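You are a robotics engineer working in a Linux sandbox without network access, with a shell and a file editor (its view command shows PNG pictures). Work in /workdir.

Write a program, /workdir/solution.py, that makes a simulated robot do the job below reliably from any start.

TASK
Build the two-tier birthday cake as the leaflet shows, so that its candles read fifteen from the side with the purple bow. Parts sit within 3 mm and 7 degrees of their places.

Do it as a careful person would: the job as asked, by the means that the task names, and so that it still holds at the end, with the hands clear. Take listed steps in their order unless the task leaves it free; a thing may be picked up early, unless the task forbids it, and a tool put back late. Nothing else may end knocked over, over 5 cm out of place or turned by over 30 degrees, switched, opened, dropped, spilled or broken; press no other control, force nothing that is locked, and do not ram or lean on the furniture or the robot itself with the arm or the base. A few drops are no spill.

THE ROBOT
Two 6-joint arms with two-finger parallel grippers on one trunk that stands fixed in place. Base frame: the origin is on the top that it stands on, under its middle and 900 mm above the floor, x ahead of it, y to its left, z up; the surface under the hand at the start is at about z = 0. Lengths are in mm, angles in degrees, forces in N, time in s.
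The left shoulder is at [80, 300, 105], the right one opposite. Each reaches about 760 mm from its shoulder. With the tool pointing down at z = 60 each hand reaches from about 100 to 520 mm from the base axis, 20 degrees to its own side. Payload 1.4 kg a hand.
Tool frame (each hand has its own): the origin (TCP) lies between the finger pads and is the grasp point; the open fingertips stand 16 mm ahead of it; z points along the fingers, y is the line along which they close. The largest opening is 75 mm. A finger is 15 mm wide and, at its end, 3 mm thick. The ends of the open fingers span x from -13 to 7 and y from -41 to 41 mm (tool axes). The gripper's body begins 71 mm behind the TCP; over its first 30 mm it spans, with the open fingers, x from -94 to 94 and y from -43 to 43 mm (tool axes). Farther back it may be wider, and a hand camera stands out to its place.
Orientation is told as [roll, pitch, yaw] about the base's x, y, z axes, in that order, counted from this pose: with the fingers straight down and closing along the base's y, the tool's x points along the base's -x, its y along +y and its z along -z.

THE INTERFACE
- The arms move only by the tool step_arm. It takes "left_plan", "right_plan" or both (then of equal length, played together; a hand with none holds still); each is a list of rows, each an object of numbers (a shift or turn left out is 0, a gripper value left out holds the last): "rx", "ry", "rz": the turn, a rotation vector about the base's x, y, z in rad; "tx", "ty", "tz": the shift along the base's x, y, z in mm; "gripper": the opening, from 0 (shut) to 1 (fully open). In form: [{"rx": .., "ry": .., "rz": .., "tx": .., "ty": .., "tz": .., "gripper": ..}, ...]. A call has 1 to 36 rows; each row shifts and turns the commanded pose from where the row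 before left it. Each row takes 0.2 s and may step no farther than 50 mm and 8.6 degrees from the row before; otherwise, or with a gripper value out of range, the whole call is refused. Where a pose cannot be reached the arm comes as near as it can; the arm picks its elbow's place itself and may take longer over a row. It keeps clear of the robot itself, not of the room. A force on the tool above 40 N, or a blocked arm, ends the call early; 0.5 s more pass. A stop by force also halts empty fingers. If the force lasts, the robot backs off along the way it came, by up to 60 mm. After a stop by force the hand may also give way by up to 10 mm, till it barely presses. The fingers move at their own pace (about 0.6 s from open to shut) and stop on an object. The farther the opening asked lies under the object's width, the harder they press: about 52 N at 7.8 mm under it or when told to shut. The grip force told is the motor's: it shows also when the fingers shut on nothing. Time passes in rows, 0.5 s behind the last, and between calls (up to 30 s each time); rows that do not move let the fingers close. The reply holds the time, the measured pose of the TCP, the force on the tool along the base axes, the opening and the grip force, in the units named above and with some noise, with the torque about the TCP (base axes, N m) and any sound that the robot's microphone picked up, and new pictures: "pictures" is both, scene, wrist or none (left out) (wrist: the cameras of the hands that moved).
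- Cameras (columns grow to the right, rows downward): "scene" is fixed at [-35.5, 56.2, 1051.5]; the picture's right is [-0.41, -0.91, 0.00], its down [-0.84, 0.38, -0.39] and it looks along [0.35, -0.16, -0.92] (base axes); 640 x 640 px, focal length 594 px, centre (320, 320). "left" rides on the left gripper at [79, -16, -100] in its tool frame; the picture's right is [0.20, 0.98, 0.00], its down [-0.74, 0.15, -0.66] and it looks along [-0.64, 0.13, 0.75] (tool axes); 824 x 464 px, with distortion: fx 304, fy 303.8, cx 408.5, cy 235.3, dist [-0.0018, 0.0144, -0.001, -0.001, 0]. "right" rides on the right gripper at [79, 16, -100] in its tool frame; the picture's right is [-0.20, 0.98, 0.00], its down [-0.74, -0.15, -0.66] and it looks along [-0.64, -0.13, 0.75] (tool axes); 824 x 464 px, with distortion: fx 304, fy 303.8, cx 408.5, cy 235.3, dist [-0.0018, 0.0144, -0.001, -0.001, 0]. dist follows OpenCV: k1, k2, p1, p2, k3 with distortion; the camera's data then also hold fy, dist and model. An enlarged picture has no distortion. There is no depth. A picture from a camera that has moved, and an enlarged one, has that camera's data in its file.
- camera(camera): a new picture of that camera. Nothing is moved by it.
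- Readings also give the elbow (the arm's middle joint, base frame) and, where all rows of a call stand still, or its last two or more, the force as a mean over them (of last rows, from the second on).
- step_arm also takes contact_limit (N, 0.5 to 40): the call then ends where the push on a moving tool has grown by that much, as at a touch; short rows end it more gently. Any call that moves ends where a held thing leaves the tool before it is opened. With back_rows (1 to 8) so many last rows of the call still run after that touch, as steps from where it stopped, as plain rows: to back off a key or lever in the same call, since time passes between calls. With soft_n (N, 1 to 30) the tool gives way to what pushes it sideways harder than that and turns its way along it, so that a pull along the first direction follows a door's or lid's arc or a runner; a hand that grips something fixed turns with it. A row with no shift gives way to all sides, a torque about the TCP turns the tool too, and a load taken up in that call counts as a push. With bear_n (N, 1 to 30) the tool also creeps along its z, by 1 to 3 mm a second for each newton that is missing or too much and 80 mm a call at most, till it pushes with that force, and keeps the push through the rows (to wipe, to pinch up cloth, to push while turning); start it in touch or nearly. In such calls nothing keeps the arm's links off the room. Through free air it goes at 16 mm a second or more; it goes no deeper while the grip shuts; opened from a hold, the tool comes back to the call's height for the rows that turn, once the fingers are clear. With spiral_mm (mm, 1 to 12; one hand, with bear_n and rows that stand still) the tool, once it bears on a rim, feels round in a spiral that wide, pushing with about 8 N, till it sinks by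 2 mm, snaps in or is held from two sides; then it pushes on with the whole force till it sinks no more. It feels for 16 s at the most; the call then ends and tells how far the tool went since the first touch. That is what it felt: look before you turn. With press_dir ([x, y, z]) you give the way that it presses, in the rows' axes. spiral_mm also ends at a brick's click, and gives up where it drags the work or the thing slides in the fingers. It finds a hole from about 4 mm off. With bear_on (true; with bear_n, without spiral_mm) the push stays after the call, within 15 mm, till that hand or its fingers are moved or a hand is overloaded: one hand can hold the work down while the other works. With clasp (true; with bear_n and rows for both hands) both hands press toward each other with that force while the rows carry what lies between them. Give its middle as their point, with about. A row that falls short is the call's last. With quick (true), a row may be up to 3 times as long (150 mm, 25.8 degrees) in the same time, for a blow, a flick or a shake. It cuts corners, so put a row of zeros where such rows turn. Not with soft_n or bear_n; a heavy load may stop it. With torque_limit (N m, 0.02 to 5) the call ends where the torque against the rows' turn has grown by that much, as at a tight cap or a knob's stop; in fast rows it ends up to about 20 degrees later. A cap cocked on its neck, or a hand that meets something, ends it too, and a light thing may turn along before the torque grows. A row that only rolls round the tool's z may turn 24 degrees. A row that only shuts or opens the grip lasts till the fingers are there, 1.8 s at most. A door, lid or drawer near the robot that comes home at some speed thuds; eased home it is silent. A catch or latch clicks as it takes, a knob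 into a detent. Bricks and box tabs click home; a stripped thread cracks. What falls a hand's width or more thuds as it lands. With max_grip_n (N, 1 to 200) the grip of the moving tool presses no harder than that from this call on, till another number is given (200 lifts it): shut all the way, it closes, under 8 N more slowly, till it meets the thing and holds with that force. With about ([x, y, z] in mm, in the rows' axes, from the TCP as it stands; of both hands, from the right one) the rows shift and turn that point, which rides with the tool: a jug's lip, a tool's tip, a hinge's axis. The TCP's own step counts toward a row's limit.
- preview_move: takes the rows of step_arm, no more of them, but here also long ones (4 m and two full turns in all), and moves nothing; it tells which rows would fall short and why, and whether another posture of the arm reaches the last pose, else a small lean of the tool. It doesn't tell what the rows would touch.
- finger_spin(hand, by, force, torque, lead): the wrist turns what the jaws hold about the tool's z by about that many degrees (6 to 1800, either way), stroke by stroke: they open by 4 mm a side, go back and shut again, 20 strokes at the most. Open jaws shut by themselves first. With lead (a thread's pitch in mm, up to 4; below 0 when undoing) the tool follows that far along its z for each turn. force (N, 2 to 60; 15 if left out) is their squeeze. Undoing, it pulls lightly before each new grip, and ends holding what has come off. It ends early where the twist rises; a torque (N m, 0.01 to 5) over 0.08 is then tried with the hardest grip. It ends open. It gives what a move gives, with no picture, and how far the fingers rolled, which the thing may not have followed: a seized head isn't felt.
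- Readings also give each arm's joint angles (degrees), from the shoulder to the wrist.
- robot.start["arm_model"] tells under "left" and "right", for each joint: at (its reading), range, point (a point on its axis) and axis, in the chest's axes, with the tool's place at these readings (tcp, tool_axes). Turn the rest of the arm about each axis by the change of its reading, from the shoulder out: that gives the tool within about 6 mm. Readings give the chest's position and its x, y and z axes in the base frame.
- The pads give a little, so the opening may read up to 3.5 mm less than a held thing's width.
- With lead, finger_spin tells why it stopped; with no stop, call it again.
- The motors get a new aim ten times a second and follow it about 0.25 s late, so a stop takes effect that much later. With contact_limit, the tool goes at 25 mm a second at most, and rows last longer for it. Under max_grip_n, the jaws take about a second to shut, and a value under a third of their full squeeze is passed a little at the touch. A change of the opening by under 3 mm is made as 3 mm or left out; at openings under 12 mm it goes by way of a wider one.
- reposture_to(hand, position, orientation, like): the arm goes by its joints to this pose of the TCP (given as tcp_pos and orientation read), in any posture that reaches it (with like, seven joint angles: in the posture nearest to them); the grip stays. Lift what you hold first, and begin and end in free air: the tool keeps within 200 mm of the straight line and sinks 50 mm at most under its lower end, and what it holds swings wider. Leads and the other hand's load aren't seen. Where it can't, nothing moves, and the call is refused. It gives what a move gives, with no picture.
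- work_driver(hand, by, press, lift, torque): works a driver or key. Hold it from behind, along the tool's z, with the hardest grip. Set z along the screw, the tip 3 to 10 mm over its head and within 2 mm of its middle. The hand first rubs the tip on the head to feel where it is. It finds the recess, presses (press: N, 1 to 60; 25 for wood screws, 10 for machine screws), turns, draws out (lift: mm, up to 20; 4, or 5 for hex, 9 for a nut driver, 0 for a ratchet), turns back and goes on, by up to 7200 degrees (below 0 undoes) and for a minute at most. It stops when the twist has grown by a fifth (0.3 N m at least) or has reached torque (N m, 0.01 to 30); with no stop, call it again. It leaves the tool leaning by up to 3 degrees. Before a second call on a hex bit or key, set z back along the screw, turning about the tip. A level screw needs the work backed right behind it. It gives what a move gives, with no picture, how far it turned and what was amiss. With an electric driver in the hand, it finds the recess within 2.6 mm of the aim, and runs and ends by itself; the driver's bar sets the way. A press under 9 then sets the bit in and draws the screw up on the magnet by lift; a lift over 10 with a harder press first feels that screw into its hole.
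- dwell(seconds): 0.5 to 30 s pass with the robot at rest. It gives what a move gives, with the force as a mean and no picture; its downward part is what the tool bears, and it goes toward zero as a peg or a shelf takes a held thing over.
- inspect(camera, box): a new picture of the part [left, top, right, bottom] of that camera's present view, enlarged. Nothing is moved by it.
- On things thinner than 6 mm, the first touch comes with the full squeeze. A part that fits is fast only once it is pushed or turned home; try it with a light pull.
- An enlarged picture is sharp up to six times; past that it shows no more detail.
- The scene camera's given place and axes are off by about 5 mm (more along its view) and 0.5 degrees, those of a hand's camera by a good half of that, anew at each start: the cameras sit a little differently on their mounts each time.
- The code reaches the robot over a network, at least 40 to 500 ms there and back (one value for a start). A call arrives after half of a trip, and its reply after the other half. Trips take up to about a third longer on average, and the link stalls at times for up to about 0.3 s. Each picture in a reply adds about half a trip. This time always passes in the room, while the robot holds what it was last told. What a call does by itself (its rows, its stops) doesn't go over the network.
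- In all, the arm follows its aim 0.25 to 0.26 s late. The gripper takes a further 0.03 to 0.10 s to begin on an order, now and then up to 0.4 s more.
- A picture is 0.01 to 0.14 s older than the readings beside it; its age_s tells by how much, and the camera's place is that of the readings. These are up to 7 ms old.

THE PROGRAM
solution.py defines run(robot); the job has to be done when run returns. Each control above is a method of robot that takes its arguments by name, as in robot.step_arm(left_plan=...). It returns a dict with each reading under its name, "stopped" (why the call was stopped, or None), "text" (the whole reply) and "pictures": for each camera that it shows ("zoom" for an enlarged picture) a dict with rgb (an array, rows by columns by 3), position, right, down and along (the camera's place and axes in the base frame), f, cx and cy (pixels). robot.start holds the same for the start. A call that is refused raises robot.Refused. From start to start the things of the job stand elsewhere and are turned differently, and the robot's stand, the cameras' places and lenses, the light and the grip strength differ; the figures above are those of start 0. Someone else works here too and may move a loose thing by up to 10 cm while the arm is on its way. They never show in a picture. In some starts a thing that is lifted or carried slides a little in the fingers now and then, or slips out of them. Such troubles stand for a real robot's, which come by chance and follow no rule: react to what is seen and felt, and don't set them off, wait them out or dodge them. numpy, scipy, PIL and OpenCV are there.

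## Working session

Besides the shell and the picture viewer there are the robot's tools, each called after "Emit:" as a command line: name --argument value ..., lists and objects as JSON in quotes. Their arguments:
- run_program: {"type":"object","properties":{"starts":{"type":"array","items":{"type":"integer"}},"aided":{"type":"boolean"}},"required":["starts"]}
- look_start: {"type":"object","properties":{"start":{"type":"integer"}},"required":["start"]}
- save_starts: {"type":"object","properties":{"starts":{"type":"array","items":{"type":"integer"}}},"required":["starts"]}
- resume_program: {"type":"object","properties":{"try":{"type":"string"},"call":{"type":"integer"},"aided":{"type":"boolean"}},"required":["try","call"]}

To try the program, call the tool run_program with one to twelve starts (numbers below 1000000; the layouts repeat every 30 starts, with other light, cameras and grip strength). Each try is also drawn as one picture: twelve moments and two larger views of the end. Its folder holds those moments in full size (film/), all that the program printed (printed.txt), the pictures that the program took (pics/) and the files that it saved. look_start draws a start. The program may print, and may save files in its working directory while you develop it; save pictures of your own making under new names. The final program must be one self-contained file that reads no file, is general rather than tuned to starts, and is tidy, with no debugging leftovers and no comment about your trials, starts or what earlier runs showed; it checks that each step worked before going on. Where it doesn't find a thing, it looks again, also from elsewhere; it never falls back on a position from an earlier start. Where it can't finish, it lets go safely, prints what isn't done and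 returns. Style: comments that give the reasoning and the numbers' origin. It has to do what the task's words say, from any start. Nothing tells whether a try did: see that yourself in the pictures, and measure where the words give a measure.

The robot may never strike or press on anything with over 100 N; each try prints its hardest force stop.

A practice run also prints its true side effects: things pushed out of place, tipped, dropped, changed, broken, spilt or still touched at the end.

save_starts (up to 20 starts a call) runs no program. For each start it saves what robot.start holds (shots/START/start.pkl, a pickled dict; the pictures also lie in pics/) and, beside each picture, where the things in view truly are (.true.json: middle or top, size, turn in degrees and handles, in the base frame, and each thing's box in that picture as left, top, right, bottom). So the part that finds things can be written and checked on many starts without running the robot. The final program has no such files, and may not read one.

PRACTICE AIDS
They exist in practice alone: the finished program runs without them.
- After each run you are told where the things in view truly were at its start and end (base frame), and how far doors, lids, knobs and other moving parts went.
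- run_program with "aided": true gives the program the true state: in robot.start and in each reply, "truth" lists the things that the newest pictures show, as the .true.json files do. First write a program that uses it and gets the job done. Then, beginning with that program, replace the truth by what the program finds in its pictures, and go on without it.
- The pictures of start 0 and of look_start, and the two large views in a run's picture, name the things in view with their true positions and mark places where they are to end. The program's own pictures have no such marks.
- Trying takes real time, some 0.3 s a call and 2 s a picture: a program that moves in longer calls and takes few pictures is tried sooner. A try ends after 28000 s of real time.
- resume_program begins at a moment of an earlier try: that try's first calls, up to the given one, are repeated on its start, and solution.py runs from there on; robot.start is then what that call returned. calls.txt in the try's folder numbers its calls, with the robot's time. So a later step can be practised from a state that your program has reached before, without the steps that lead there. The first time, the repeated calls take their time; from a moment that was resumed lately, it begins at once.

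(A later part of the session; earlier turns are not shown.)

```bash
cd /workdir; wc -l src/*.py exp/tail.py exp/x7.py; cat src/a_geo.py src/b_shapes.py
```

```text
   181 src/a_geo.py
   238 src/b_shapes.py
   437 src/c_vision.py
   320 src/d_find.py
   164 src/e_plan.py
   231 src/e_take.py
   244 src/f_move.py
   185 src/g_look.py
   318 src/h_job.py
   108 exp/tail.py
    61 exp/x7.py
  2487 total
"""Builds the two-tier birthday cake of the leaflet with two arms and their hand cameras.

Every thing has a shape model. One Kalman filter fits these models to their outlines in the
pictures and learns from the same fits how far the arms and cameras are off their readings.
A planner picks grips, hand-overs and paths that keep clear of all that was seen. Each part is
looked at before it is gripped, in the hand and in its place, and is fetched again if need be.

Lengths are in mm and angles in rad. A pose is a 4 x 4 matrix; a twist is (shift, turn).
"""
import collections
import contextlib
import functools
import itertools
import re

import cv2
import numpy as np
from scipy import ndimage
from scipy.sparse import csgraph
from scipy.spatial import ConvexHull
from scipy.spatial.transform import Rotation

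DEG = np.pi / 180
UP = np.array([0.0, 0.0, 1.0])
HANDS = ("left", "right")
SIDE = {"left": 1, "right": -1}
OTHER = {"left": "right", "right": "left"}


# ---------------------------------------------------------------- poses

def unit(v):
    v = np.asarray(v, float)
    return v / np.maximum(np.linalg.norm(v, axis=-1, keepdims=True), 1e-9)


def cross(a, b):
    """np.cross for 3-vectors without its overhead, which would rule the outline fits."""
    return a[..., [1, 2, 0]] * b[..., [2, 0, 1]] - a[..., [2, 0, 1]] * b[..., [1, 2, 0]]


def rot(axis, angle):
    """Rotation matrices about axis 0, 1 or 2."""
    angle = np.asarray(angle, float)
    i, j = (axis + 1) % 3, (axis + 2) % 3
    R = np.zeros(angle.shape + (3, 3))
    R[..., axis, axis] = 1
    R[..., i, i] = R[..., j, j] = np.cos(angle)
    R[..., j, i] = np.sin(angle)
    R[..., i, j] = -R[..., j, i]
    return R


def pose(p=(0, 0, 0), R=np.eye(3)):
    p = np.asarray(p, float)
    T = np.zeros(np.broadcast_shapes(p.shape[:-1], R.shape[:-2]) + (4, 4))
    T[..., :3, :3], T[..., :3, 3], T[..., 3, 3] = R, p, 1
    return T


def inv(T):
    R = np.swapaxes(T[..., :3, :3], -1, -2)
    return pose(-(R @ T[..., :3, 3:])[..., 0], R)


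def apply(T, points):
    """Points (..., n, 3) carried by poses (..., 4, 4)."""
    return np.asarray(points, float) @ np.swapaxes(T[..., :3, :3], -1, -2) + T[..., None, :3, 3]


def shifted(T, shift):
    return pose(shift) @ T


def from_twist(twist):
    return pose(twist[..., :3], Rotation.from_rotvec(twist[..., 3:]).as_matrix())


def to_twist(T):
    return np.concatenate([T[..., :3, 3], Rotation.from_matrix(T[..., :3, :3]).as_rotvec()], -1)


def frame(z, y):
    """Rotations with this z axis and with their y axis as near to y as may be."""
    z = unit(z)
    x = unit(cross(np.asarray(y, float), z))
    return np.stack(np.broadcast_arrays(x, cross(z, x), z), -1)


def angle_between(a, b):
    return np.arccos(np.clip((unit(a) * unit(b)).sum(-1), -1, 1))


def spread(n):
    """n directions spread evenly over the sphere (a Fibonacci spiral)."""
    z = 1 - (2 * np.arange(n) + 1) / n
    a = np.arange(n) * np.pi * (3 - np.sqrt(5))
    return np.c_[np.sqrt(1 - z * z) * np.cos(a), np.sqrt(1 - z * z) * np.sin(a), z]


# ---------------------------------------------------------------- kinematics
# The chain of robot.start["arm_model"] in closed form. The joints are, for both arms alike:
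# swing, shoulder, elbow, wrist pitch, wrist yaw, roll. The third reading is always 0.

BASE = {hand: np.array([60.0, 300.0 * SIDE[hand], 0.0]) for hand in HANDS}
SHOULDER_OUT, SHOULDER_UP, UPPER_ARM, WRIST_LINK = 20.0, 105.0, 264.0, 74.0
FOREARM, FOREARM_BEND = np.hypot(245.0, 60.0), np.arctan2(60.0, 245.0)
WRIST_TO_TCP = np.array([44.1, 0.0, 166.0])
TOOL_DOWN = np.diag([-1.0, 1.0, -1.0])
JOINT_MIN = np.array([-145, -88, 16, -88, -88, -118]) * DEG
JOINT_MAX = np.array([145, 118, 175, 88, 88, 118]) * DEG

# The hand cameras' nominal poses in the tool frame, from the data sheet.
CAMERA = {hand: pose((78.6, -16.35 * s, -100), frame((-0.643, 0.1333 * s, 0.754), (-0.738, 0.153 * s, -0.657)))
          for hand, s in SIDE.items()}


def chain(hand, q):
    """The tool's pose and the places of shoulder, elbow, wrist pitch joint and wrist."""
    q = np.asarray(q, float)
    bend = q[..., 1] + q[..., 2] - FOREARM_BEND
    pitch = np.pi - q[..., 1] - q[..., 2] - q[..., 3]
    zero = np.zeros_like(pitch)
    out = np.stack([zero + SHOULDER_OUT, UPPER_ARM * np.sin(q[..., 1]), FOREARM * np.sin(bend),
                    WRIST_LINK * np.sin(pitch)], -1).cumsum(-1)
    high = np.stack([zero + SHOULDER_UP, UPPER_ARM * np.cos(q[..., 1]), FOREARM * np.cos(bend),
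                     -WRIST_LINK * np.cos(pitch)], -1).cumsum(-1)
    points = BASE[hand] + np.stack([out * np.cos(q[..., :1]), out * np.sin(q[..., :1]), high], -1)
    R = rot(2, q[..., 0]) @ rot(1, -pitch) @ rot(0, q[..., 4]) @ rot(2, q[..., 5]) @ TOOL_DOWN
    return pose(points[..., 3, :] + R @ WRIST_TO_TCP, R), points


def forward(hand, q):
    return chain(hand, q)[0]


def inverse(hand, T):
    """Joint angles for tool poses. Out of reach, the elbow comes out beyond its limit."""
    R = T[..., :3, :3]
    wrist = T[..., :3, 3] - R @ WRIST_TO_TCP - BASE[hand]
    swing = np.arctan2(wrist[..., 1], wrist[..., 0])
    M = rot(2, -swing) @ R @ TOOL_DOWN
    yaw = np.arcsin(np.clip(-M[..., 1, 2], -1, 1))
    roll = np.arctan2(M[..., 1, 0], M[..., 1, 1])
    pitch = np.arctan2(-M[..., 0, 2], M[..., 2, 2])
    out = np.hypot(wrist[..., 0], wrist[..., 1]) - SHOULDER_OUT - WRIST_LINK * np.sin(pitch)
    high = wrist[..., 2] - SHOULDER_UP + WRIST_LINK * np.cos(pitch)
    cosine = (out ** 2 + high ** 2 - UPPER_ARM ** 2 - FOREARM ** 2) / (2 * UPPER_ARM * FOREARM)
    fold = np.arccos(np.clip(cosine, -1, 1))
    shoulder = np.arctan2(out, high) - np.arctan2(FOREARM * np.sin(fold), UPPER_ARM + FOREARM * np.cos(fold))
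    elbow = fold + FOREARM_BEND
    return np.stack([swing, shoulder, elbow, np.pi - pitch - shoulder - elbow, yaw, roll], -1)


def joint_twists(hand, q, T):
    """6 x 6: the twist, in the axes and about the origin of pose T, of a turn of each joint."""
    tool, points = chain(hand, q)
    swing = rot(2, q[0])
    yaw_axis = (swing @ rot(1, q[1] + q[2] + q[3] - np.pi))[:, 0]
    axes = np.array([UP, swing[:, 1], swing[:, 1], swing[:, 1], yaw_axis, -tool[:3, 2]])
    through = np.vstack([BASE[hand], points, points[3]])
    return np.hstack([cross(axes, T[:3, 3] - through) @ T[:3, :3], axes @ T[:3, :3]]).T


def weight_torques(q, load):
    """Rough torques (N m) of the arm's weight and a load (kg) at the TCP, one for each joint.

    The masses are guesses for an arm of this size: the filter fits each joint's give to them.
    """
    tool, points = chain("left", q)
    middles = (points[..., :-1, :] + points[..., 1:, :]) / 2
    gripper = tool[..., :3, 3] - tool[..., :3, :3] @ np.array([39.0, 0.0, 106.0])
    centres = np.concatenate([middles, gripper[..., None, :], tool[..., None, :3, 3]], -2)
    masses = np.array([1.3, 1.0, 0.45, 0.9, load])
    swing = rot(2, q[..., 0])
    yaw_axis = (swing @ rot(1, q[..., 1] + q[..., 2] + q[..., 3] - np.pi))[..., 0]
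    torques = np.zeros(q.shape)
    for k in range(4):
        moment = masses[k:] @ (centres[..., k:, :] - points[..., k:k + 1, :])
        torques[..., k + 1] = (cross(moment, -UP) * (yaw_axis if k == 3 else swing[..., 1])).sum(-1)
    return torques * 9.81e-3
# ---------------------------------------------------------------- shapes
# All sizes were measured in enlarged pictures. A shape stands on its origin with z up; x is
# the front (the bow's side) and y is to the right of someone who looks at the front.

FACETS = 24


class Piece:
    """A convex solid. With a colour, its outline is looked for, to within `rough` mm."""

    def __init__(self, corners, colour=None, rough=0.15):
        self.corners, self.colour, self.rough = np.asarray(corners, float), colour, rough
        planes = ConvexHull(self.corners).equations
        planes = planes[np.unique(planes.round(4) + 0.0, axis=0, return_index=True)[1]]
        self.planes = np.resize(planes, (FACETS + 2, 4))
        self.centre = (self.corners.min(0) + self.corners.max(0)) / 2
        self.radius = np.linalg.norm(self.corners - self.centre, axis=1).max()


class Solids:
    """Convex solids in one frame, for tests of sight lines and of clearance."""

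    def __init__(self, planes, centres, radii):
        self.planes, self.centres, self.radii = planes, centres, radii

    @classmethod
    def of(cls, pieces):
        return cls(*(np.array([getattr(p, key) for p in pieces]) for key in ("planes", "centre", "radius")))

    @classmethod
    def join(cls, sets):
        return cls(*(np.concatenate([getattr(s, key) for s in sets]) for key in ("planes", "centres", "radii")))

    def at(self, T):
        normals = self.planes[..., :3] @ T[:3, :3].T
        offsets = self.planes[..., 3] - normals @ T[:3, 3]
        return Solids(np.concatenate([normals, offsets[..., None]], -1), apply(T, self.centres), self.radii)

    def first_hit(self, eye, rays, grow=0.0):
        """How far each unit ray goes from the eye till it meets a solid, grown by `grow`."""
        to_centre = self.centres - eye
        along = np.maximum(to_centre @ rays.T, 0)
        near = (to_centre ** 2).sum(1)[:, None] - along ** 2 < (self.radii[:, None] + max(grow, 0)) ** 2
        hit = np.full(len(rays), np.inf)
        for k in np.flatnonzero(near.any(1)):
            which = np.flatnonzero(near[k])
            normals = self.planes[k, :, :3]
            slope = normals @ rays[which].T + 1e-12
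            meet = (grow - normals @ eye - self.planes[k, :, 3])[:, None] / slope
            enter = np.where(slope < 0, meet, 0).max(0, initial=0)
            leave = np.where(slope > 0, meet, np.inf).min(0)
            hit[which] = np.minimum(hit[which], np.where(enter < leave, enter, np.inf))
        return hit

    def hide(self, eye, points, grow=0.0):
        return self.first_hit(eye, unit(points - eye), grow) < np.linalg.norm(points - eye, axis=1)

    def gap(self, points, radii, far=40.0):
        """The gap of each sphere (..., 3) to the nearest solid: a lower bound, `far` at most."""
        flat = points.reshape(-1, 3).astype(np.float32)
        radii = np.broadcast_to(radii, points.shape[:-1]).ravel().astype(np.float32)
        gaps = np.full(len(flat), far, np.float32)
        if len(flat):
            reach = radii.max() + far
            outside = np.maximum(np.maximum(flat.min(0) - self.centres, self.centres - flat.max(0)), 0)
            x, y, z = flat.T.copy()
            for k in np.flatnonzero(np.linalg.norm(outside, axis=1) < self.radii + reach):
                a, b, c = self.centres[k].astype(np.float32)
                apart = np.sqrt((x - a) ** 2 + (y - b) ** 2 + (z - c) ** 2) - np.float32(self.radii[k]) - radii
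                which = np.flatnonzero(apart < gaps)
                planes = self.planes[k].astype(np.float32)
                flat_gap = (planes[:, :3] @ flat[which].T + planes[:, 3:]).max(0) - radii[which]
                gaps[which] = np.minimum(gaps[which], np.maximum(flat_gap, apart[which]))
        return gaps.reshape(points.shape[:-1])


class Mark:
    """A flat curve, anticlockwise from its visible side, with `colour` round it or inside it."""

    def __init__(self, points, colour, hole=True, rough=0.15):
        self.points, self.colour, self.hole, self.rough = np.asarray(points, float), colour, hole, rough
        self.tangents = unit(np.roll(self.points, -1, 0) - np.roll(self.points, 1, 0))
        self.normal = unit(cross(self.points - self.points.mean(0), self.tangents).sum(0))
        self.outward = cross(self.tangents, self.normal) * (-1 if hole else 1)


class Shape:
    def __init__(self, name, pieces, marks=(), round_=False):
        self.name, self.pieces, self.marks, self.round = name, pieces, marks, round_
        self.solids = Solids.of(pieces)
        corners = np.vstack([p.corners for p in pieces])
        self.corners = corners[ConvexHull(corners).vertices]
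        self.middle = pose((0, 0, corners[:, 2].max() / 2))
        self.radius = np.linalg.norm(corners - self.middle[:3, 3], axis=1).max()

    def samples(self):
        """For each colour, the top's first, some points that have it and some just beside them."""
        cloud = np.random.default_rng(0).uniform(self.corners.min(0) - 9, self.corners.max(0) + 9, (20000, 3))
        clear, found = self.solids.gap(cloud, 0) > 3, {}
        for colour in dict.fromkeys(p.colour for p in self.pieces[::-1] if p.colour):
            gap = Solids.of([p for p in self.pieces if p.colour == colour]).gap(cloud, 0)
            found[colour] = cloud[gap < -1.2][:20], cloud[clear & (gap < 8)][:24]
        return found

    def skin(self):
        """Up to 60 corners, spread over the shape, that stand for it in tests of clearance."""
        corners = np.vstack([p.corners for p in self.pieces])
        chosen, apart = [], np.linalg.norm(corners - corners.mean(0), axis=1)
        while len(chosen) < 60 and apart.max() > 11:
            chosen.append(corners[apart.argmax()])
            apart = np.minimum(apart, np.linalg.norm(corners - chosen[-1], axis=1))
        return np.array(chosen)

    def moved(self, T, twist):
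        """Poses T changed by twists in the shape's own axes, about its middle."""
        return T @ self.middle @ from_twist(twist) @ inv(self.middle)

    def squeezed(self, direction, ratio):
        """The shape squeezed to `ratio` of its width in a level direction; it bulges by 2 % across that."""
        along, across = unit(direction * (1, 1, 0)), unit(cross(direction, UP))
        M = np.eye(3) + (ratio - 1) * np.outer(along, along) + 0.02 * np.outer(across, across)
        return Shape(self.name, [Piece(p.corners @ M, p.colour, p.rough) for p in self.pieces],
                     [Mark(m.points @ M, m.colour, m.hole, m.rough) for m in self.marks])


def circle(radius, z, x=0.0, y=0.0, n=FACETS):
    a = 2 * np.pi * np.arange(n) / n
    return np.c_[x + radius * np.cos(a), y + radius * np.sin(a), np.full(n, z)]


def lathe(profile, colour=None, x=0.0, y=0.0, rough=0.15):
    """A stack of cones through (z, radius) pairs; 1.004 makes the facets straddle the circle."""
    return [Piece(np.vstack([circle(1.004 * r0, z0, x, y), circle(1.004 * r1, z1, x, y)]), colour, rough)
            for (z0, r0), (z1, r1) in zip(profile, profile[1:]) if z1 > z0]


def box(xs, ys, zs, colour=None, rough=0.15):
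    return [Piece(list(itertools.product(xs, ys, zs)), colour, rough)]


def stroke(path):
    """A candle's digit: lines 8 mm wide through (y, z above the digit's foot), 12 mm deep."""
    pieces = []
    for a, b in zip(np.array(path, float), np.array(path[1:], float)):
        turn = np.arctan2(b[1] - a[1], b[0] - a[0]) + np.linspace(-90, 90, 6) * DEG
        cap = 4.1 * np.c_[np.cos(turn), np.sin(turn)]
        pieces.append(Piece([(x, y, z + CANDLE_PEG) for y, z in np.vstack([b + cap, a - cap]) for x in (-6, 6)],
                            "purple", 0.3))
    return pieces


def border(corners, step):
    corners = np.array(corners, float)
    return np.vstack([np.linspace(a, b, int(np.linalg.norm(b - a) / step) + 2)[1:-1]
                      for a, b in zip(corners, np.roll(corners, -1, 0))])


def scallops(radius, depth, count, z):
    ring = circle(1, 0, n=8 * count)
    return ring * (radius + depth * np.cos(count * np.arctan2(ring[:, 1:2], ring[:, :1]))) + (0, 0, z)


BIG_TOP, SMALL_TOP, SMALL_PEG, CANDLE_PEG = 80.0, 62.0, 8.0, 18.0
PILLAR_HOLES = [(31.9 * a, 31.9 * b) for a in (1, -1) for b in (1, -1)]
ROSE_HOLES = {"yellow rose": [(78.8, 0.0), (-78.8, 0.0)], "red rose": [(0.0, 78.8), (0.0, -78.8)]}
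SLOTS = {"candle 1": (30.0, -18.0), "candle 5": (30.0, 18.0)}

BIG_CAKE = Shape("large cake", lathe([(0, 120), (3, 120), (3, 106), (12, 106), (12, 101), (BIG_TOP, 101)]), [
    *(Mark(circle(8, BIG_TOP, x, y), "icing", rough=0.5) for x, y in PILLAR_HOLES),
    *(Mark(circle(4, BIG_TOP, x, y, 12), "icing", rough=0.5) for holes in ROSE_HOLES.values() for x, y in holes),
    Mark(circle(119.8, 3.5, n=120), "gold", False, 0.7)])
PILLAR = Shape("pillar", lathe([(0, 3.5), (7, 7), (32, 7), (32, 12), (37, 12), (42, 9), (80, 9), (85, 12), (94, 12)],
                               "white"), round_=True)
ROSES = {name: Shape(name, lathe([(0, 1), (5, 2.55), (24, 2.55)], "green")
                     + lathe([(24, 7), (33, 15), (37, 15), (47, 7.5)], name.split()[0], rough=1.0), round_=True)
         for name in ROSE_HOLES}
SMALL_CAKE = Shape("small cake", [
    *(p for x, y in PILLAR_HOLES for p in lathe([(0, 3), (SMALL_PEG, 4.5)], None, x, y)),
    *lathe([(SMALL_PEG, 71), (12, 71), (12, 59), (19, 59), (19, 55.7), (50, 55.7)]),
    *lathe([(SMALL_TOP, 5.9), (98, 5.9), (102, 4.6)], "white"),
    *lathe([(50, 55.7), (59, 55.7), (SMALL_TOP, 52.5)], "pink", rough=0.5)],
    [Mark(scallops(72.5, 1.5, 16, 12), "white", False, 0.4)]
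    + [Mark(border([(x + 2.3 * a, y + 5.3 * b, SMALL_TOP) for a, b in ((1, 1), (-1, 1), (-1, -1), (1, -1))], 1.6), "icing")
       for x, y in SLOTS.values()])
CROWN = Shape("crown", lathe([(0, 9.6), (39, 9.6), (46, 15), (58, 16)], "gold", rough=0.25) + lathe([(58, 16), (70, 19)]),
              round_=True)
BLADE = box((-1.8, 1.8), (-5, 5), (0, CANDLE_PEG))
CANDLES = {
    "candle 1": Shape("candle 1", BLADE + stroke([(-7.4, 4), (7.4, 4)]) + stroke([(0.6, 4), (0.6, 42.2), (-8.2, 34.3)])),
    "candle 5": Shape("candle 5", BLADE + stroke([(8, 42.2), (-6, 42.2), (-6.7, 25.6), (-1, 27.4), (6, 24.7), (9.3, 16),
                                                 (6.5, 7.4), (-0.5, 4), (-5.5, 5.5), (-9.2, 9)]))}

PLANK = box((-139.3, 139.3), (-129.3, 129.3), (0, 9), "wood", 0.7)
RAIL_HOLES = (-93, -31, 31, 93)
BOARDS = {
    "left": Shape("trimmings board",
                  PLANK + box((-78, -42), (-120, 120), (9, 44)) + box((42, 78), (-120, 120), (9, 36)),
                  [Mark(circle(r, z, x, y, n), "wood", rough=0.3)
                   for x, z, r, n in ((-60, 43.5, 7.6, 20), (60, 35.4, 3.3, 12)) for y in RAIL_HOLES]),
    "right": Shape("tier board", PLANK + box((83, 117), (-112, 17), (10, 30)) + lathe([(10, 5), (30, 5)], None, 100, 85)
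                   + box((-96, 5), (-77, -63), (10, 30)) + box((-96, 5), (23, 37), (10, 30)))}
PAGE = [(96, -210, 3), (96, 210, 3), (-54, 210, 265), (-54, -210, 265)]
LEAFLET = Shape("leaflet", [Piece(PAGE + [(-97, y, 0) for y in (-210, 210)])],
                [Mark(border(PAGE, 9), "white", False, 1.5)])
BOTTLE = Shape("bottle", lathe([(0, 33), (165, 33), (212, 15)]), round_=True)
BOTTLE_CAP = Shape("bottle cap", lathe([(0, 16), (14, 16)], "white"), round_=True)


def finger_part(*sections):
    """From sections (z, least x, greatest x, thickness); y counts from the finger's inner face."""
    return Piece([(x, y, z) for z, x0, x1, thick in sections for x in (x0, x1) for y in (0, thick)])


FINGER_SECTIONS = [(16, -1, 5, 2.5), (4, -12, 7, 5.5), (-28, -40, 8, 15), (-42, -62, 8, 30), (-64, -62, 8, 30)]
FINGER = [finger_part(*FINGER_SECTIONS[:3]), finger_part(*FINGER_SECTIONS[2:]),
          finger_part((-42, -62, -60, 30), (-48, -97, -60, 20), (-60, -97, -60, 20))]
FINGERS = {s: Solids.of([Piece(p.corners * (1, s, 1)) for p in FINGER]) for s in (1, -1)}
PALM = Solids.of(box((-95, 6), (-47, 47), (-84, -54)) + lathe([(-195, 30), (-80, 30)], None, -44))
LENS = {hand: Solids.of(box((72, 102), (-18 * s - 14, -18 * s + 14), (-126, -96))
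                        + box((-20, 80), (-20 * s, 6 * s), (-120, -106))) for hand, s in SIDE.items()}
LINK = {length: Solids.of(lathe([(-35, 38), (length + 35, 38)])) for length in (UPPER_ARM, FOREARM, WRIST_LINK)}


def gripper_solids(hand, width, with_camera=True):
    sets = [FINGERS[s].at(pose((0, s * width / 2, 0))) for s in (1, -1)] + [PALM]
    return Solids.join(sets + [LENS[hand]] * with_camera)


def arm_solids(hand, q, width, with_camera=True):
    tool, points = chain(hand, q)
    across = rot(2, q[0])[:, 1]
    sets = [gripper_solids(hand, width, with_camera).at(tool)]
    sets += [link.at(pose(a, frame(b - a, across))) for link, a, b in zip(LINK.values(), points, points[1:])]
    outward = cross(points[2] - points[3], across)
    sets.append(LINK[WRIST_LINK].at(pose(points[3] - unit(outward) * 10, frame(-outward, across))))
    return Solids.join(sets)
```

```bash
cd /workdir; cat src/e_plan.py src/e_take.py
```

```text
# ---------------------------------------------------------------- clearance and routes

def finger_spheres():
    sections, rows = np.array(FINGER_SECTIONS[::-1], float), [(-80, 12, -53, 13)]
    for z in (14.7, 9, 2, -7, -17, -29, -48):
        x0, x1, thick = (np.interp(z, sections[:, 0], sections[:, k]) for k in (1, 2, 3))
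        count = int(np.ceil((x1 - x0 - thick) / max(thick, 7))) + 1
        rows += [(x, thick / 2, z, thick / 2) for x in np.linspace(x0 + thick / 2, x1 - thick / 2, count)]
    return np.array(rows)


# Spheres are rows (x, y, z, radius). Those away from the fingertips are drawn some mm too large.
FINGER_SPHERES = finger_spheres()
BODY_SPHERES = {hand: np.array([(x, y, -70, 20) for x in (-80, -56, -32, -9) for y in (-31, 0, 31)]
                               + [(-44, 0, z, 36) for z in (-105, -140, -175)] + [(87, -18 * s, -111, 27)]
                               + [(x, -7 * s, -113, 18) for x in (5, 30, 55)], float) for hand, s in SIDE.items()}
ALONG_LINKS = np.array([np.interp(np.r_[0.4:1:4j, 1.2:2:5j, 2.5, 3], range(4), row) for row in np.eye(4)]).T
LINK_RADIUS = 48

# The robot's mast and the arms' feet, and the back of the table, which is crowded with the kitchen's things.
ROOM = Solids.of([Piece(np.vstack([circle(65, 0, 15), circle(65, 630, -87, -13)]))]
                 + [p for x, y, _ in BASE.values() for p in box((x - 38, x + 38), (y - 102, y + 102), (0, 58))]
                 + box((735, 1200), (-900, 900), (0, 450)) + box((530, 735), (-900, -200), (0, 170)))
MARGIN = 20          # in free moves: the arm trails its path by up to a degree, 9 mm at the hand
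GRAZE = -1.5         # the least gap of all: the spheres stand out of the true fingers by about that
TRAVEL_COST = np.array([1.0, 1.0, 0.8, 0.6, 0.5, 0.4])
HOME = np.array([0, -10, 75, 75, 0, 0]) * DEG
PARK = {hand: np.array([35 * s, -30, 80, 75, 0, 0]) * DEG for hand, s in SIDE.items()}


def hand_spheres(hand, tool, width):
    """The middles (..., n, 3) and the radii of a gripper's spheres; width may be an array too."""
    local = np.vstack([FINGER_SPHERES, FINGER_SPHERES * (1, -1, 1, 1), BODY_SPHERES[hand]])
    side = np.repeat([0.5, -0.5, 0], [len(FINGER_SPHERES)] * 2 + [len(BODY_SPHERES[hand])])
    return apply(tool, local[:, :3] + (np.asarray(width)[..., None] * side)[..., None] * (0, 1, 0)), local[:, 3]


def joint_room(q):
    """How far the nearest joint is from its limit. The elbow counts from 25 degrees short of straight."""
    return np.minimum(q - JOINT_MIN - np.array([0, 0, 10, 0, 0, 0]) * DEG, JOINT_MAX - q).min(-1)


class Space:
    """What one arm, with what it holds, has to keep clear of."""

    def __init__(self, world, hand, without=(), others=None):
        """others: the solids of the other arm, if it is not to be taken as it stands."""
        self.world, self.hand = world, hand
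        held = [t for t in world.things if t.hand == hand]
        self.load = sum(MASS[t.shape] for t in held)
        self.held = np.vstack([np.zeros((0, 3))] + [apply(t.T, t.shape.skin) for t in held if t not in without])
        if others is None:
            others = [world.arm_solids(OTHER[hand], world.arms[OTHER[hand]])]
        self.solids = Solids.join([ROOM] + world.solids(list(without) + held) + others)

    def joints(self, tool):
        return self.world.readings_for(self.hand, tool, self.load)

    def gap(self, q, width, far=MARGIN + 5.0):
        """The least gap at readings q (n, 6); minus infinity where a joint is at its limit."""
        gaps, inside = np.full(len(q), -np.inf), joint_room(q) > 2 * DEG
        if not inside.any():
            return gaps
        tool, points = self.world.chain_at(self.hand, q[inside], self.load)
        middles, radii = hand_spheres(self.hand, tool, np.broadcast_to(width, len(q))[inside])
        middles, radii = np.hstack([middles, apply(tool, self.held)]), np.r_[radii, np.ones(len(self.held))]
        # The hand against the arm's own foot and upper arm.
        own = np.hstack([points[:, :1] * (1, 1, 0.3), points[:, :1], (ALONG_LINKS @ points)[:, :3]])
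        near = np.linalg.norm(middles[:, ::2, None] - own[:, None], axis=-1) - radii[::2, None] - LINK_RADIUS
        middles, radii = np.hstack([middles, ALONG_LINKS @ points]), np.r_[radii, np.full(len(ALONG_LINKS), LINK_RADIUS)]
        gaps[inside] = np.minimum(np.minimum(self.solids.gap(middles, radii, far), middles[..., 2] - radii).min(1),
                                  near.min((1, 2)))
        # A posture at which a move has failed counts as an obstacle some 8 degrees wide.
        for failed in self.world.shunned[self.hand]:
            gaps = np.minimum(gaps, 100 * (np.linalg.norm((q - failed) * TRAVEL_COST, axis=1) - 8 * DEG))
        return gaps


def route(space, width, start, goal, joints=lambda q: q, weights=TRAVEL_COST, lift=None):
    """Clear straight legs between two states, by a lazily tested roadmap; None if there are none.

    The states are joint readings, unless `joints` makes readings of them. Detours are sought
    toward the state `lift`.
    """
    rng, ends = space.world.rng, np.array([start, goal])
    lift = np.r_[(start[0] + goal[0]) / 2, HOME[1:]] if lift is None else lift
    tight = np.minimum(space.gap(joints(ends), width), MARGIN)
    if tight[1] < GRAZE:
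        return None
    tight[0] = max(tight[0], -30)

    def is_clear(states):
        # Near its ends a route may be as tight as they are.
        away = np.linalg.norm((states[:, None] - ends) * weights, axis=-1)
        return space.gap(joints(states), width) > np.minimum(MARGIN, (tight - 2 + 50 * away).min(1))

    nodes, lengths, tested = ends, np.zeros((0, 0)), set()
    for _ in range(6):
        every = np.linalg.norm((nodes[:, None] - nodes) * weights, axis=-1) + 0.15
        every[:len(lengths), :len(lengths)] = lengths
        lengths = every
        for _ in range(60):
            before, path = csgraph.dijkstra(lengths, indices=0, return_predecessors=True)[1], [1]
            while path[0] > 0:
                path.insert(0, before[path[0]])
            if path[0] < 0:
                break
            for a, b in zip(path, path[1:]):
                if (a, b) not in tested and not is_clear(np.linspace(nodes[a], nodes[b], int(lengths[a, b] / 0.04) + 2)).all():
                    lengths[a, b] = lengths[b, a] = 0
                    break
                tested.add((a, b))
            else:
                return [joints(np.linspace(nodes[a], nodes[b], 60)) for a, b in zip(path, path[1:])]
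        more = start + (goal - start) * np.clip(rng.uniform(-0.5, 1.5, (120, 1)), 0, 1)
        size = rng.uniform(0.15, 1, (120, 1))
        more += (lift - more) * size * rng.uniform(0, 1, more.shape) + 0.2 * size * rng.standard_normal(more.shape) / weights
        nodes = np.vstack([nodes, more[is_clear(more)][:25]])
    return None


def level_route(space, width, start, goal):
    """A route between two tool poses that turns the held thing about the vertical alone."""
    def joints(states):
        return space.joints(pose(states[:, :3], rot(2, states[:, 3]) @ start[:3, :3]))

    turn = goal[:3, :3] @ start[:3, :3].T
    turn = np.arctan2(turn[1, 0], turn[0, 0])
    for turn in (turn, turn - 2 * np.pi * np.sign(turn)):
        a, b = np.r_[start[:3, 3], 0], np.r_[goal[:3, 3], turn]
        legs = route(space, width, a, b, joints, np.array([1 / 350] * 3 + [0.4]), np.r_[(a + b)[:2] / 2, b[2] + 30, turn / 2])
        if legs and np.abs(np.diff(np.vstack(legs), axis=0)).max() < 30 * DEG:
            return legs
    return None


def viewpoint(space, points, seen_from=(), distance=(190, 300), rise=(20, 60), blockers=None, facing=None):
    """Readings from which the hand's camera sees most of the points, and from a new side.

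    Gives a few, the best first. facing: the points' normals, if they lie on a surface.
    """
    world, hand, rng, count = space.world, space.hand, space.world.rng, 4000
    middle, high, around = points.mean(0), rng.uniform(*rise, count) * DEG, rng.uniform(0, 2 * np.pi, count)
    outward = np.c_[np.cos(high) * np.cos(around), np.cos(high) * np.sin(around), np.sin(high)]
    away = rng.uniform(*distance, count)
    # The fingers fill the picture's lower middle, so the points go into its upper half.
    R = (frame(-outward, -UP) @ rot(2, rng.normal(0, 1.0, count)) @ rot(0, -rng.uniform(5, 22, count) * DEG)
         @ rot(1, rng.uniform(-25, 25, count) * DEG))
    cameras = pose(middle + outward * away[:, None], R)
    q = space.joints(cameras @ inv(world.mount(hand)))
    cost = away / distance[0] + 0.35 * np.linalg.norm((q - world.arms[hand].q) * TRAVEL_COST, axis=1)
    for eye in seen_from:
        cost += 2 * np.abs(outward @ unit(eye - middle)) ** 3
    usable = np.flatnonzero(joint_room(q) > 6 * DEG)
    usable = usable[np.argsort(cost[usable])[:400]]
    usable = usable[space.gap(q[usable], world.arms[hand].width) > MARGIN]
    usable = np.r_[usable[:30], rng.permutation(usable[30:])[:40]]
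    own = gripper_solids(hand, world.arms[hand].width, False).at(inv(world.mount(hand)))
    for k in usable:
        eye, local = cameras[k, :3, 3], apply(inv(cameras[k]), points)
        shown = ((np.abs(local[:, :2]) < local[:, 2:] * (1.2, 0.68)).all(1) & ~own.hide(np.zeros(3), local, 2)
                 & ~(blockers or space.solids).hide(eye, points, 1))
        cost[k] += 8 * (1 - np.mean(shown * (1 if facing is None else (facing * unit(eye - points)).sum(1) > 0.25)))
    return q[usable[np.argsort(cost[usable])[:4]]]
# ---------------------------------------------------------------- grips

MASS = {SMALL_CAKE: 0.46, PILLAR: 0.02, CROWN: 0.03, **dict.fromkeys([*ROSES.values(), *CANDLES.values()], 0.01)}
# How deep a part sinks into its seat.
SINKS = {SMALL_CAKE: SMALL_PEG, PILLAR: 32, CROWN: 40,
         **dict.fromkeys(ROSES.values(), 24), **dict.fromkeys(CANDLES.values(), CANDLE_PEG)}
ALL_ROUND = np.arange(0, 360, 10)
# Where a shape is gripped: height on its axis, width there, turns about the axis, and a cost.
STATIONS = {
    PILLAR: [(89, 24, ALL_ROUND, 0), (68, 18, ALL_ROUND, 0), (56, 18, ALL_ROUND, 0.2), (16, 14, ALL_ROUND, 1)],
    SMALL_CAKE: [(85, 12, ALL_ROUND, 0)],
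    CROWN: [(52, 31, ALL_ROUND, 0.5), (62, 36, ALL_ROUND, 1), (24, 19.2, ALL_ROUND, 0), (10, 19.2, ALL_ROUND, 0.5)],
    **dict.fromkeys(ROSES.values(), [(35, 30, ALL_ROUND, 0), (10, 5.1, ALL_ROUND, 1)]),
    CANDLES["candle 1"]: [(z, 12, (90, 270), cost) for z, cost in ((30, 0.5), (42, 0), (55, 0.3))]
    + [(37, 9.4, (0, 180), 1.5), (8, 3.6, (90, 270), 2)],
    CANDLES["candle 5"]: [(z, 12, (90, 270), cost) for z, cost in ((27, 0.5), (42, 0), (57, 0.3))]
    + [(32, 27, (0, 180), 1.5), (8, 3.6, (90, 270), 2)]}
SPARE = 14           # by so much the fingers open wider than the part: twice the hand's error, on each side
LET_GO = 7           # and by so much to let go of it
BACK = 35            # the straight way in and out: the fingertips' 16 mm and the widest part's half
HANDOVER_COST = 4.0  # about that of a grip with 2 mm of room: a hand-over is one more thing that may fail


class Grips:
    """All ways to grip a shape. T[kind, spin] are the tool's poses in the shape's frame.

    Only a round shape has more than one spin: it may be put down at another than it was taken.
    """

    def __init__(self, T, width, cost):
        self.T, self.width, self.cost = np.array(T), np.array(width, float), np.array(cost, float)

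    @staticmethod
    @functools.cache
    def of(shape, bold=False):
        """bold: a rose's head is nearly a ball, so the fingers may also close on it askew."""
        rows = []
        for (height, width, spins, cost), lean, back, skew in itertools.product(
                STATIONS[shape], range(-170, 181, 10), (2, 10), (0, -20, 20, -40, 40, -60, 60)):
            if skew and not (bold and shape in ROSES.values() and width > 10 and back > 2 and 30 <= abs(lean) <= 150):
                continue
            turn = rot(2, np.array(spins) * DEG) @ rot(1, lean * DEG) @ TOOL_DOWN @ rot(2, skew * DEG)
            T = pose((0, 0, height), turn) @ pose((1.5, 0, -back))
            # The fingers must shut on this station first, and pass the rest of the shape on their way in.
            shut = shape.solids.gap(*hand_spheres("left", T[0], width)).min()
            way_in = T[0] @ pose(np.outer(range(0, -BACK, -7), UP))
            if shut > -0.8 and shape.solids.gap(*hand_spheres("left", way_in, width + SPARE)).min() > 3:
                # The small cake hangs safest where its dowel lies along the fingers.
                cost += back / 16 + abs(skew) / 20 + (lean / 25) ** 2 * (shape is SMALL_CAKE)
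                rows += [(T, width, cost)] if shape.round else [(t[None], width, cost) for t in T]
        return Grips(*zip(*rows))

    @classmethod
    def present(cls, thing, width):
        """The grip that a part is held with. The holes' play lets it go in leaning by 3 degrees."""
        spins = rot(2, ALL_ROUND * DEG if thing.shape.round else np.zeros(1))
        leans = [np.eye(3)] + [rot(2, a) @ rot(0, 3 * DEG) @ rot(2, -a) for a in np.arange(0, 360, 60) * DEG]
        return cls([pose(R=lean @ spins) @ inv(thing.T) for lean in leans], [width] * 7, [0] + [1] * 6)


def tightness(gap):
    """The cost of a gap: nothing at 12 mm, 4 at 2 mm and 10 where it grazes."""
    return np.where(gap > GRAZE, 4 * ((12 - np.clip(gap, GRAZE, 12)) / 10) ** 3, np.inf)


def stance_cost(space, tool, width, spare, rises):
    """The cost of tool poses (..., 4, 4) that are entered along the fingers and left upward, or the reverse."""
    shape, tool = tool.shape[:-2], tool.reshape(-1, 4, 4)
    width, alive, cost = np.broadcast_to(width, shape).ravel(), np.arange(len(tool)), np.full(len(tool), np.inf)
    gap, room = np.full(len(tool), 12.0), np.full(len(tool), 14 * DEG)
    for back, rise in [(0, 0), (BACK, 0), (BACK / 2, 0)] + [(0, rise) for rise in rises]:
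        q = space.joints(shifted(tool[alive] @ pose((0, 0, -back)), rise * UP))
        gap[alive] = np.minimum(gap[alive], space.gap(q, width[alive] + spare * (rise == 0), 12))
        room[alive] = np.minimum(room[alive], joint_room(q))
        alive = alive[gap[alive] > GRAZE]
    cost[alive] = (tightness(gap) + 5 * (1 - room / (14 * DEG)) ** 2)[alive]
    return cost.reshape(shape)


def lift_height(shape, T):
    """How far a part is lifted straight up: a standing one may stick in a hole as deep as its peg."""
    return 18 + SINKS[shape] * (T[2, 2] > 0.9)


def pick_costs(world, hand, thing, grips, T, without=()):
    """The cost of each grip for lifting a part from pose T, or for laying it there."""
    space, rise = Space(world, hand, [thing, *without], []), lift_height(thing.shape, T)
    return stance_cost(space, T @ grips.T, grips.width[:, None], SPARE, (rise / 2, rise)) + grips.cost[:, None]


def place_costs(world, hand, shape, grips, seat, extra=()):
    """The cost of each grip for lowering a part into its seat."""
    space = Space(world, hand, [t for t in world.things if t.hand], list(extra))
    space.load, tool, depth = MASS[shape], seat @ grips.T, SINKS[shape]
    # A push along the fingers is steadiest, and the camera sees the peg best from the side.
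    eye = unit(apply(tool, CAMERA[hand][None, :3, 3])[..., 0, :] - seat[:3, 3])
    return (stance_cost(space, tool, grips.width[:, None], LET_GO, (depth / 2 + 4, depth + 18))
            + 1.2 * (1 + tool[..., 2, 2]) + np.abs(eye[..., 2]) ** 4 + grips.cost[:, None])


def crowding(hand, tools, widths, other, width, spare):
    """The cost of a hand's grips on a part that the other hand has with the grip `other`."""
    solids = Solids.join([gripper_solids(OTHER[hand], width + wider).at(other @ pose((0, 0, -back)))
                          for wider, back in ((0, 0), (spare, 0), (spare, 20))])
    gap = np.full(tools.shape[:2], 14.0)
    for back in (0, 15, 30):
        alive = np.nonzero(gap > 2)
        spheres = hand_spheres(hand, tools[alive] @ pose((0, 0, -back)), widths[alive[0]])
        gap[alive] = np.minimum(gap[alive], solids.gap(*spheres, 14).min(-1))
    # Both arms' errors add up here, so the gap counts as 2 mm less.
    return tightness(np.where(gap > 2, gap - 2, -np.inf))


def ways_on(world, shape, grips, seat):
    """Yields the cost of getting a part to its seat, for each hand and each kind of grip.

    At first without a hand-over, then with one more allowed each time.
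    """
    costs = {hand: place_costs(world, hand, shape, grips, seat).min(1) for hand in HANDS}
    yield costs
    for _ in range(0 if shape is SMALL_CAKE else 3):
        before, costs = costs, dict(costs)
        for hand in HANDS:
            left = before[OTHER[hand]].copy()
            for _ in range(10):
                k = left.argmin()
                if left[k] == np.inf:
                    break
                shared = crowding(hand, grips.T, grips.width + LET_GO, grips.T[k, 0], grips.width[k], SPARE).min(1)
                costs[hand] = np.minimum(costs[hand], left[k] + HANDOVER_COST + shared + grips.cost)
                # Grips much like this one would tell nothing new.
                left[np.linalg.norm(apply(grips.T[:, 0], [(0, 0, 0), (0, 0, -40), (0, 30, 0)])
                                    - apply(grips.T[k, 0], [(0, 0, 0), (0, 0, -40), (0, 30, 0)]), axis=-1).max(1) < 19] = np.inf
        yield costs


class Plan:
    """The next thing to do with a part: which hand is to grip it how, and where it is to be then."""

    def __init__(self, cost=np.inf, thing=None, hand=None, grip=None, width=None, at=None):
        self.cost, self.thing, self.hand, self.grip, self.width, self.at = cost, thing, hand, grip, width, at


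def cheapest(plans):
    return min(plans, key=lambda plan: plan.cost, default=Plan())


def best_grip(thing, hand, grips, costs, at=None):
    kind, spin = np.unravel_index(costs.argmin(), costs.shape)
    return Plan(costs[kind, spin], thing, hand, grips.T[kind, spin], grips.width[kind], at)


def plan_pick(world, things, seat, bold=False):
    """The best part and grip to begin the way to a seat with.

    bold: with grips askew too, and nudging other loose parts that lie in the fingers' way.
    """
    shape, best = things[0].shape, Plan()
    grips = Grips.of(shape, bold)
    picks = {(thing, hand): pick_costs(world, hand, thing, grips, thing.T) for thing in things for hand in HANDS}
    if bold:
        light = [t for t in world.things if t.shape in MASS and t.shape is not SMALL_CAKE and t.T[2, 3] < BIG_TOP / 2]
        picks = {(thing, hand): np.minimum(costs, pick_costs(world, hand, thing, grips, thing.T, light) + 8)
                 for (thing, hand), costs in picks.items()}
    least = min(costs.min() for costs in picks.values())
    for count, onward in enumerate(ways_on(world, shape, grips, seat)):
        best = cheapest(best_grip(thing, hand, grips, costs + onward[hand][:, None]) for (thing, hand), costs in picks.items())
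        if best.cost <= least + min(costs.min() for costs in onward.values()) + (count + 1) * (HANDOVER_COST + 1):
            break
    if shape is not SMALL_CAKE:
        return best
    # The small cake is too heavy to hand over, but it fits its stand at each quarter turn.
    for quarters in (1, 2, 3):
        turned = things[0].T @ pose(R=rot(2, quarters * np.pi / 2))
        there = {hand: pick_costs(world, hand, things[0], grips, turned) for hand in HANDS}
        then = HANDOVER_COST + min((there[hand] + onward[hand][:, None]).min() for hand in HANDS)
        best = cheapest([best] + [best_grip(things[0], hand, grips, picks[things[0], hand] + there[hand] + then, turned)
                                  for hand in HANDS])
    return best


def plan_meeting(world, thing, grips, onward):
    """Where the hands best meet, and how the other one takes the part, given its costs from there on."""
    giver, taker, rng, best = thing.hand, OTHER[thing.hand], world.rng, Plan()
    given, width = inv(thing.T), world.arms[giver].width + 2
    kinds = np.flatnonzero(np.isfinite(onward))
    costs = (crowding(taker, grips.T[kinds], grips.width[kinds] + SPARE, given, width, LET_GO)
             + onward[kinds, None] + HANDOVER_COST)
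    # The hands meet over the table's middle, in one of many random poses that suit both arms.
    spaces = {hand: Space(world, hand, [thing], []) for hand in HANDS}
    meetings = pose(rng.uniform((180, -260, 110), (430, 260, 380), (6000, 3)), Rotation.random(6000, random_state=rng).as_matrix())
    q = spaces[giver].joints(meetings @ given)
    meetings = meetings[(joint_room(q) > 8 * DEG) & (Space(world, giver, others=[]).gap(q, width) > MARGIN)]
    for k in np.argsort((costs + rng.uniform(0, 0.7, costs.shape)).ravel())[:60]:
        kind, spin = kinds[k // costs.shape[1]], k % costs.shape[1]
        cost, grip, wide = costs.ravel()[k], grips.T[kind, spin], grips.width[kind]
        if cost >= best.cost:
            continue
        at = meetings[joint_room(spaces[taker].joints(meetings @ grip)) > 8 * DEG][:40]
        extra = (stance_cost(spaces[giver], at @ given, width, LET_GO, ()) + at[:, 2, 3] / 300
                 + stance_cost(spaces[taker], at @ grip, wide, SPARE, ()))
        for i in np.argsort(extra)[:3]:
            if cost + extra[i] < best.cost:
                arm = world.arm_solids(giver, ArmState(spaces[giver].joints(at[i] @ given), 0, width))
                if Space(world, taker, [thing], [arm]).gap(spaces[taker].joints(at[i, None] @ grip), wide)[0] > 1:
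                    best = Plan(cost + extra[i], thing, taker, grip, wide, at[i])
    return best


def plan_held(world, thing, seat):
    """What to do with a held part: the grip as it is to stand on the seat, or a hand-over."""
    held, grips = Grips.present(thing, world.arms[thing.hand].width + 2), Grips.of(thing.shape)
    best = best_grip(thing, thing.hand, held, place_costs(world, thing.hand, thing.shape, held, seat))
    if thing.shape is not SMALL_CAKE and best.cost > 2 * HANDOVER_COST:
        for count, onward in enumerate(ways_on(world, thing.shape, grips, seat)):
            best = cheapest([best, plan_meeting(world, thing, grips, onward[OTHER[thing.hand]])])
            if best.cost < (count + 4) * HANDOVER_COST:
                break
    return best


def resting_place(world, thing):
    """A pose just above a free spot of the table, at which the hand can let a part go; or None."""
    hand, rng, count = thing.hand, world.rng, 600
    turns = rot(2, rng.uniform(0, 2 * np.pi, count)) @ rot(1, rng.uniform(0, 1.2, count)) @ rot(2, rng.uniform(0, 2 * np.pi, count))
    T = pose(rng.uniform((200, -450, 0), (500, 450, 0), (count, 3)), turns @ TOOL_DOWN @ thing.T[:3, :3])
    T[:, 2, 3] = 3 - apply(T, thing.shape.corners)[..., 2].min(1)
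    space, middle = Space(world, hand, [thing], []), (T @ thing.shape.middle)[:, :3, 3]
    cost = (stance_cost(space, T @ inv(thing.T), world.arms[hand].width, SPARE, (20, 40)) + middle[:, 2] / 5
            + tightness(space.solids.gap(middle, thing.shape.radius + 10)))
    return T[cost.argmin()] if cost.min() < np.inf else None
```

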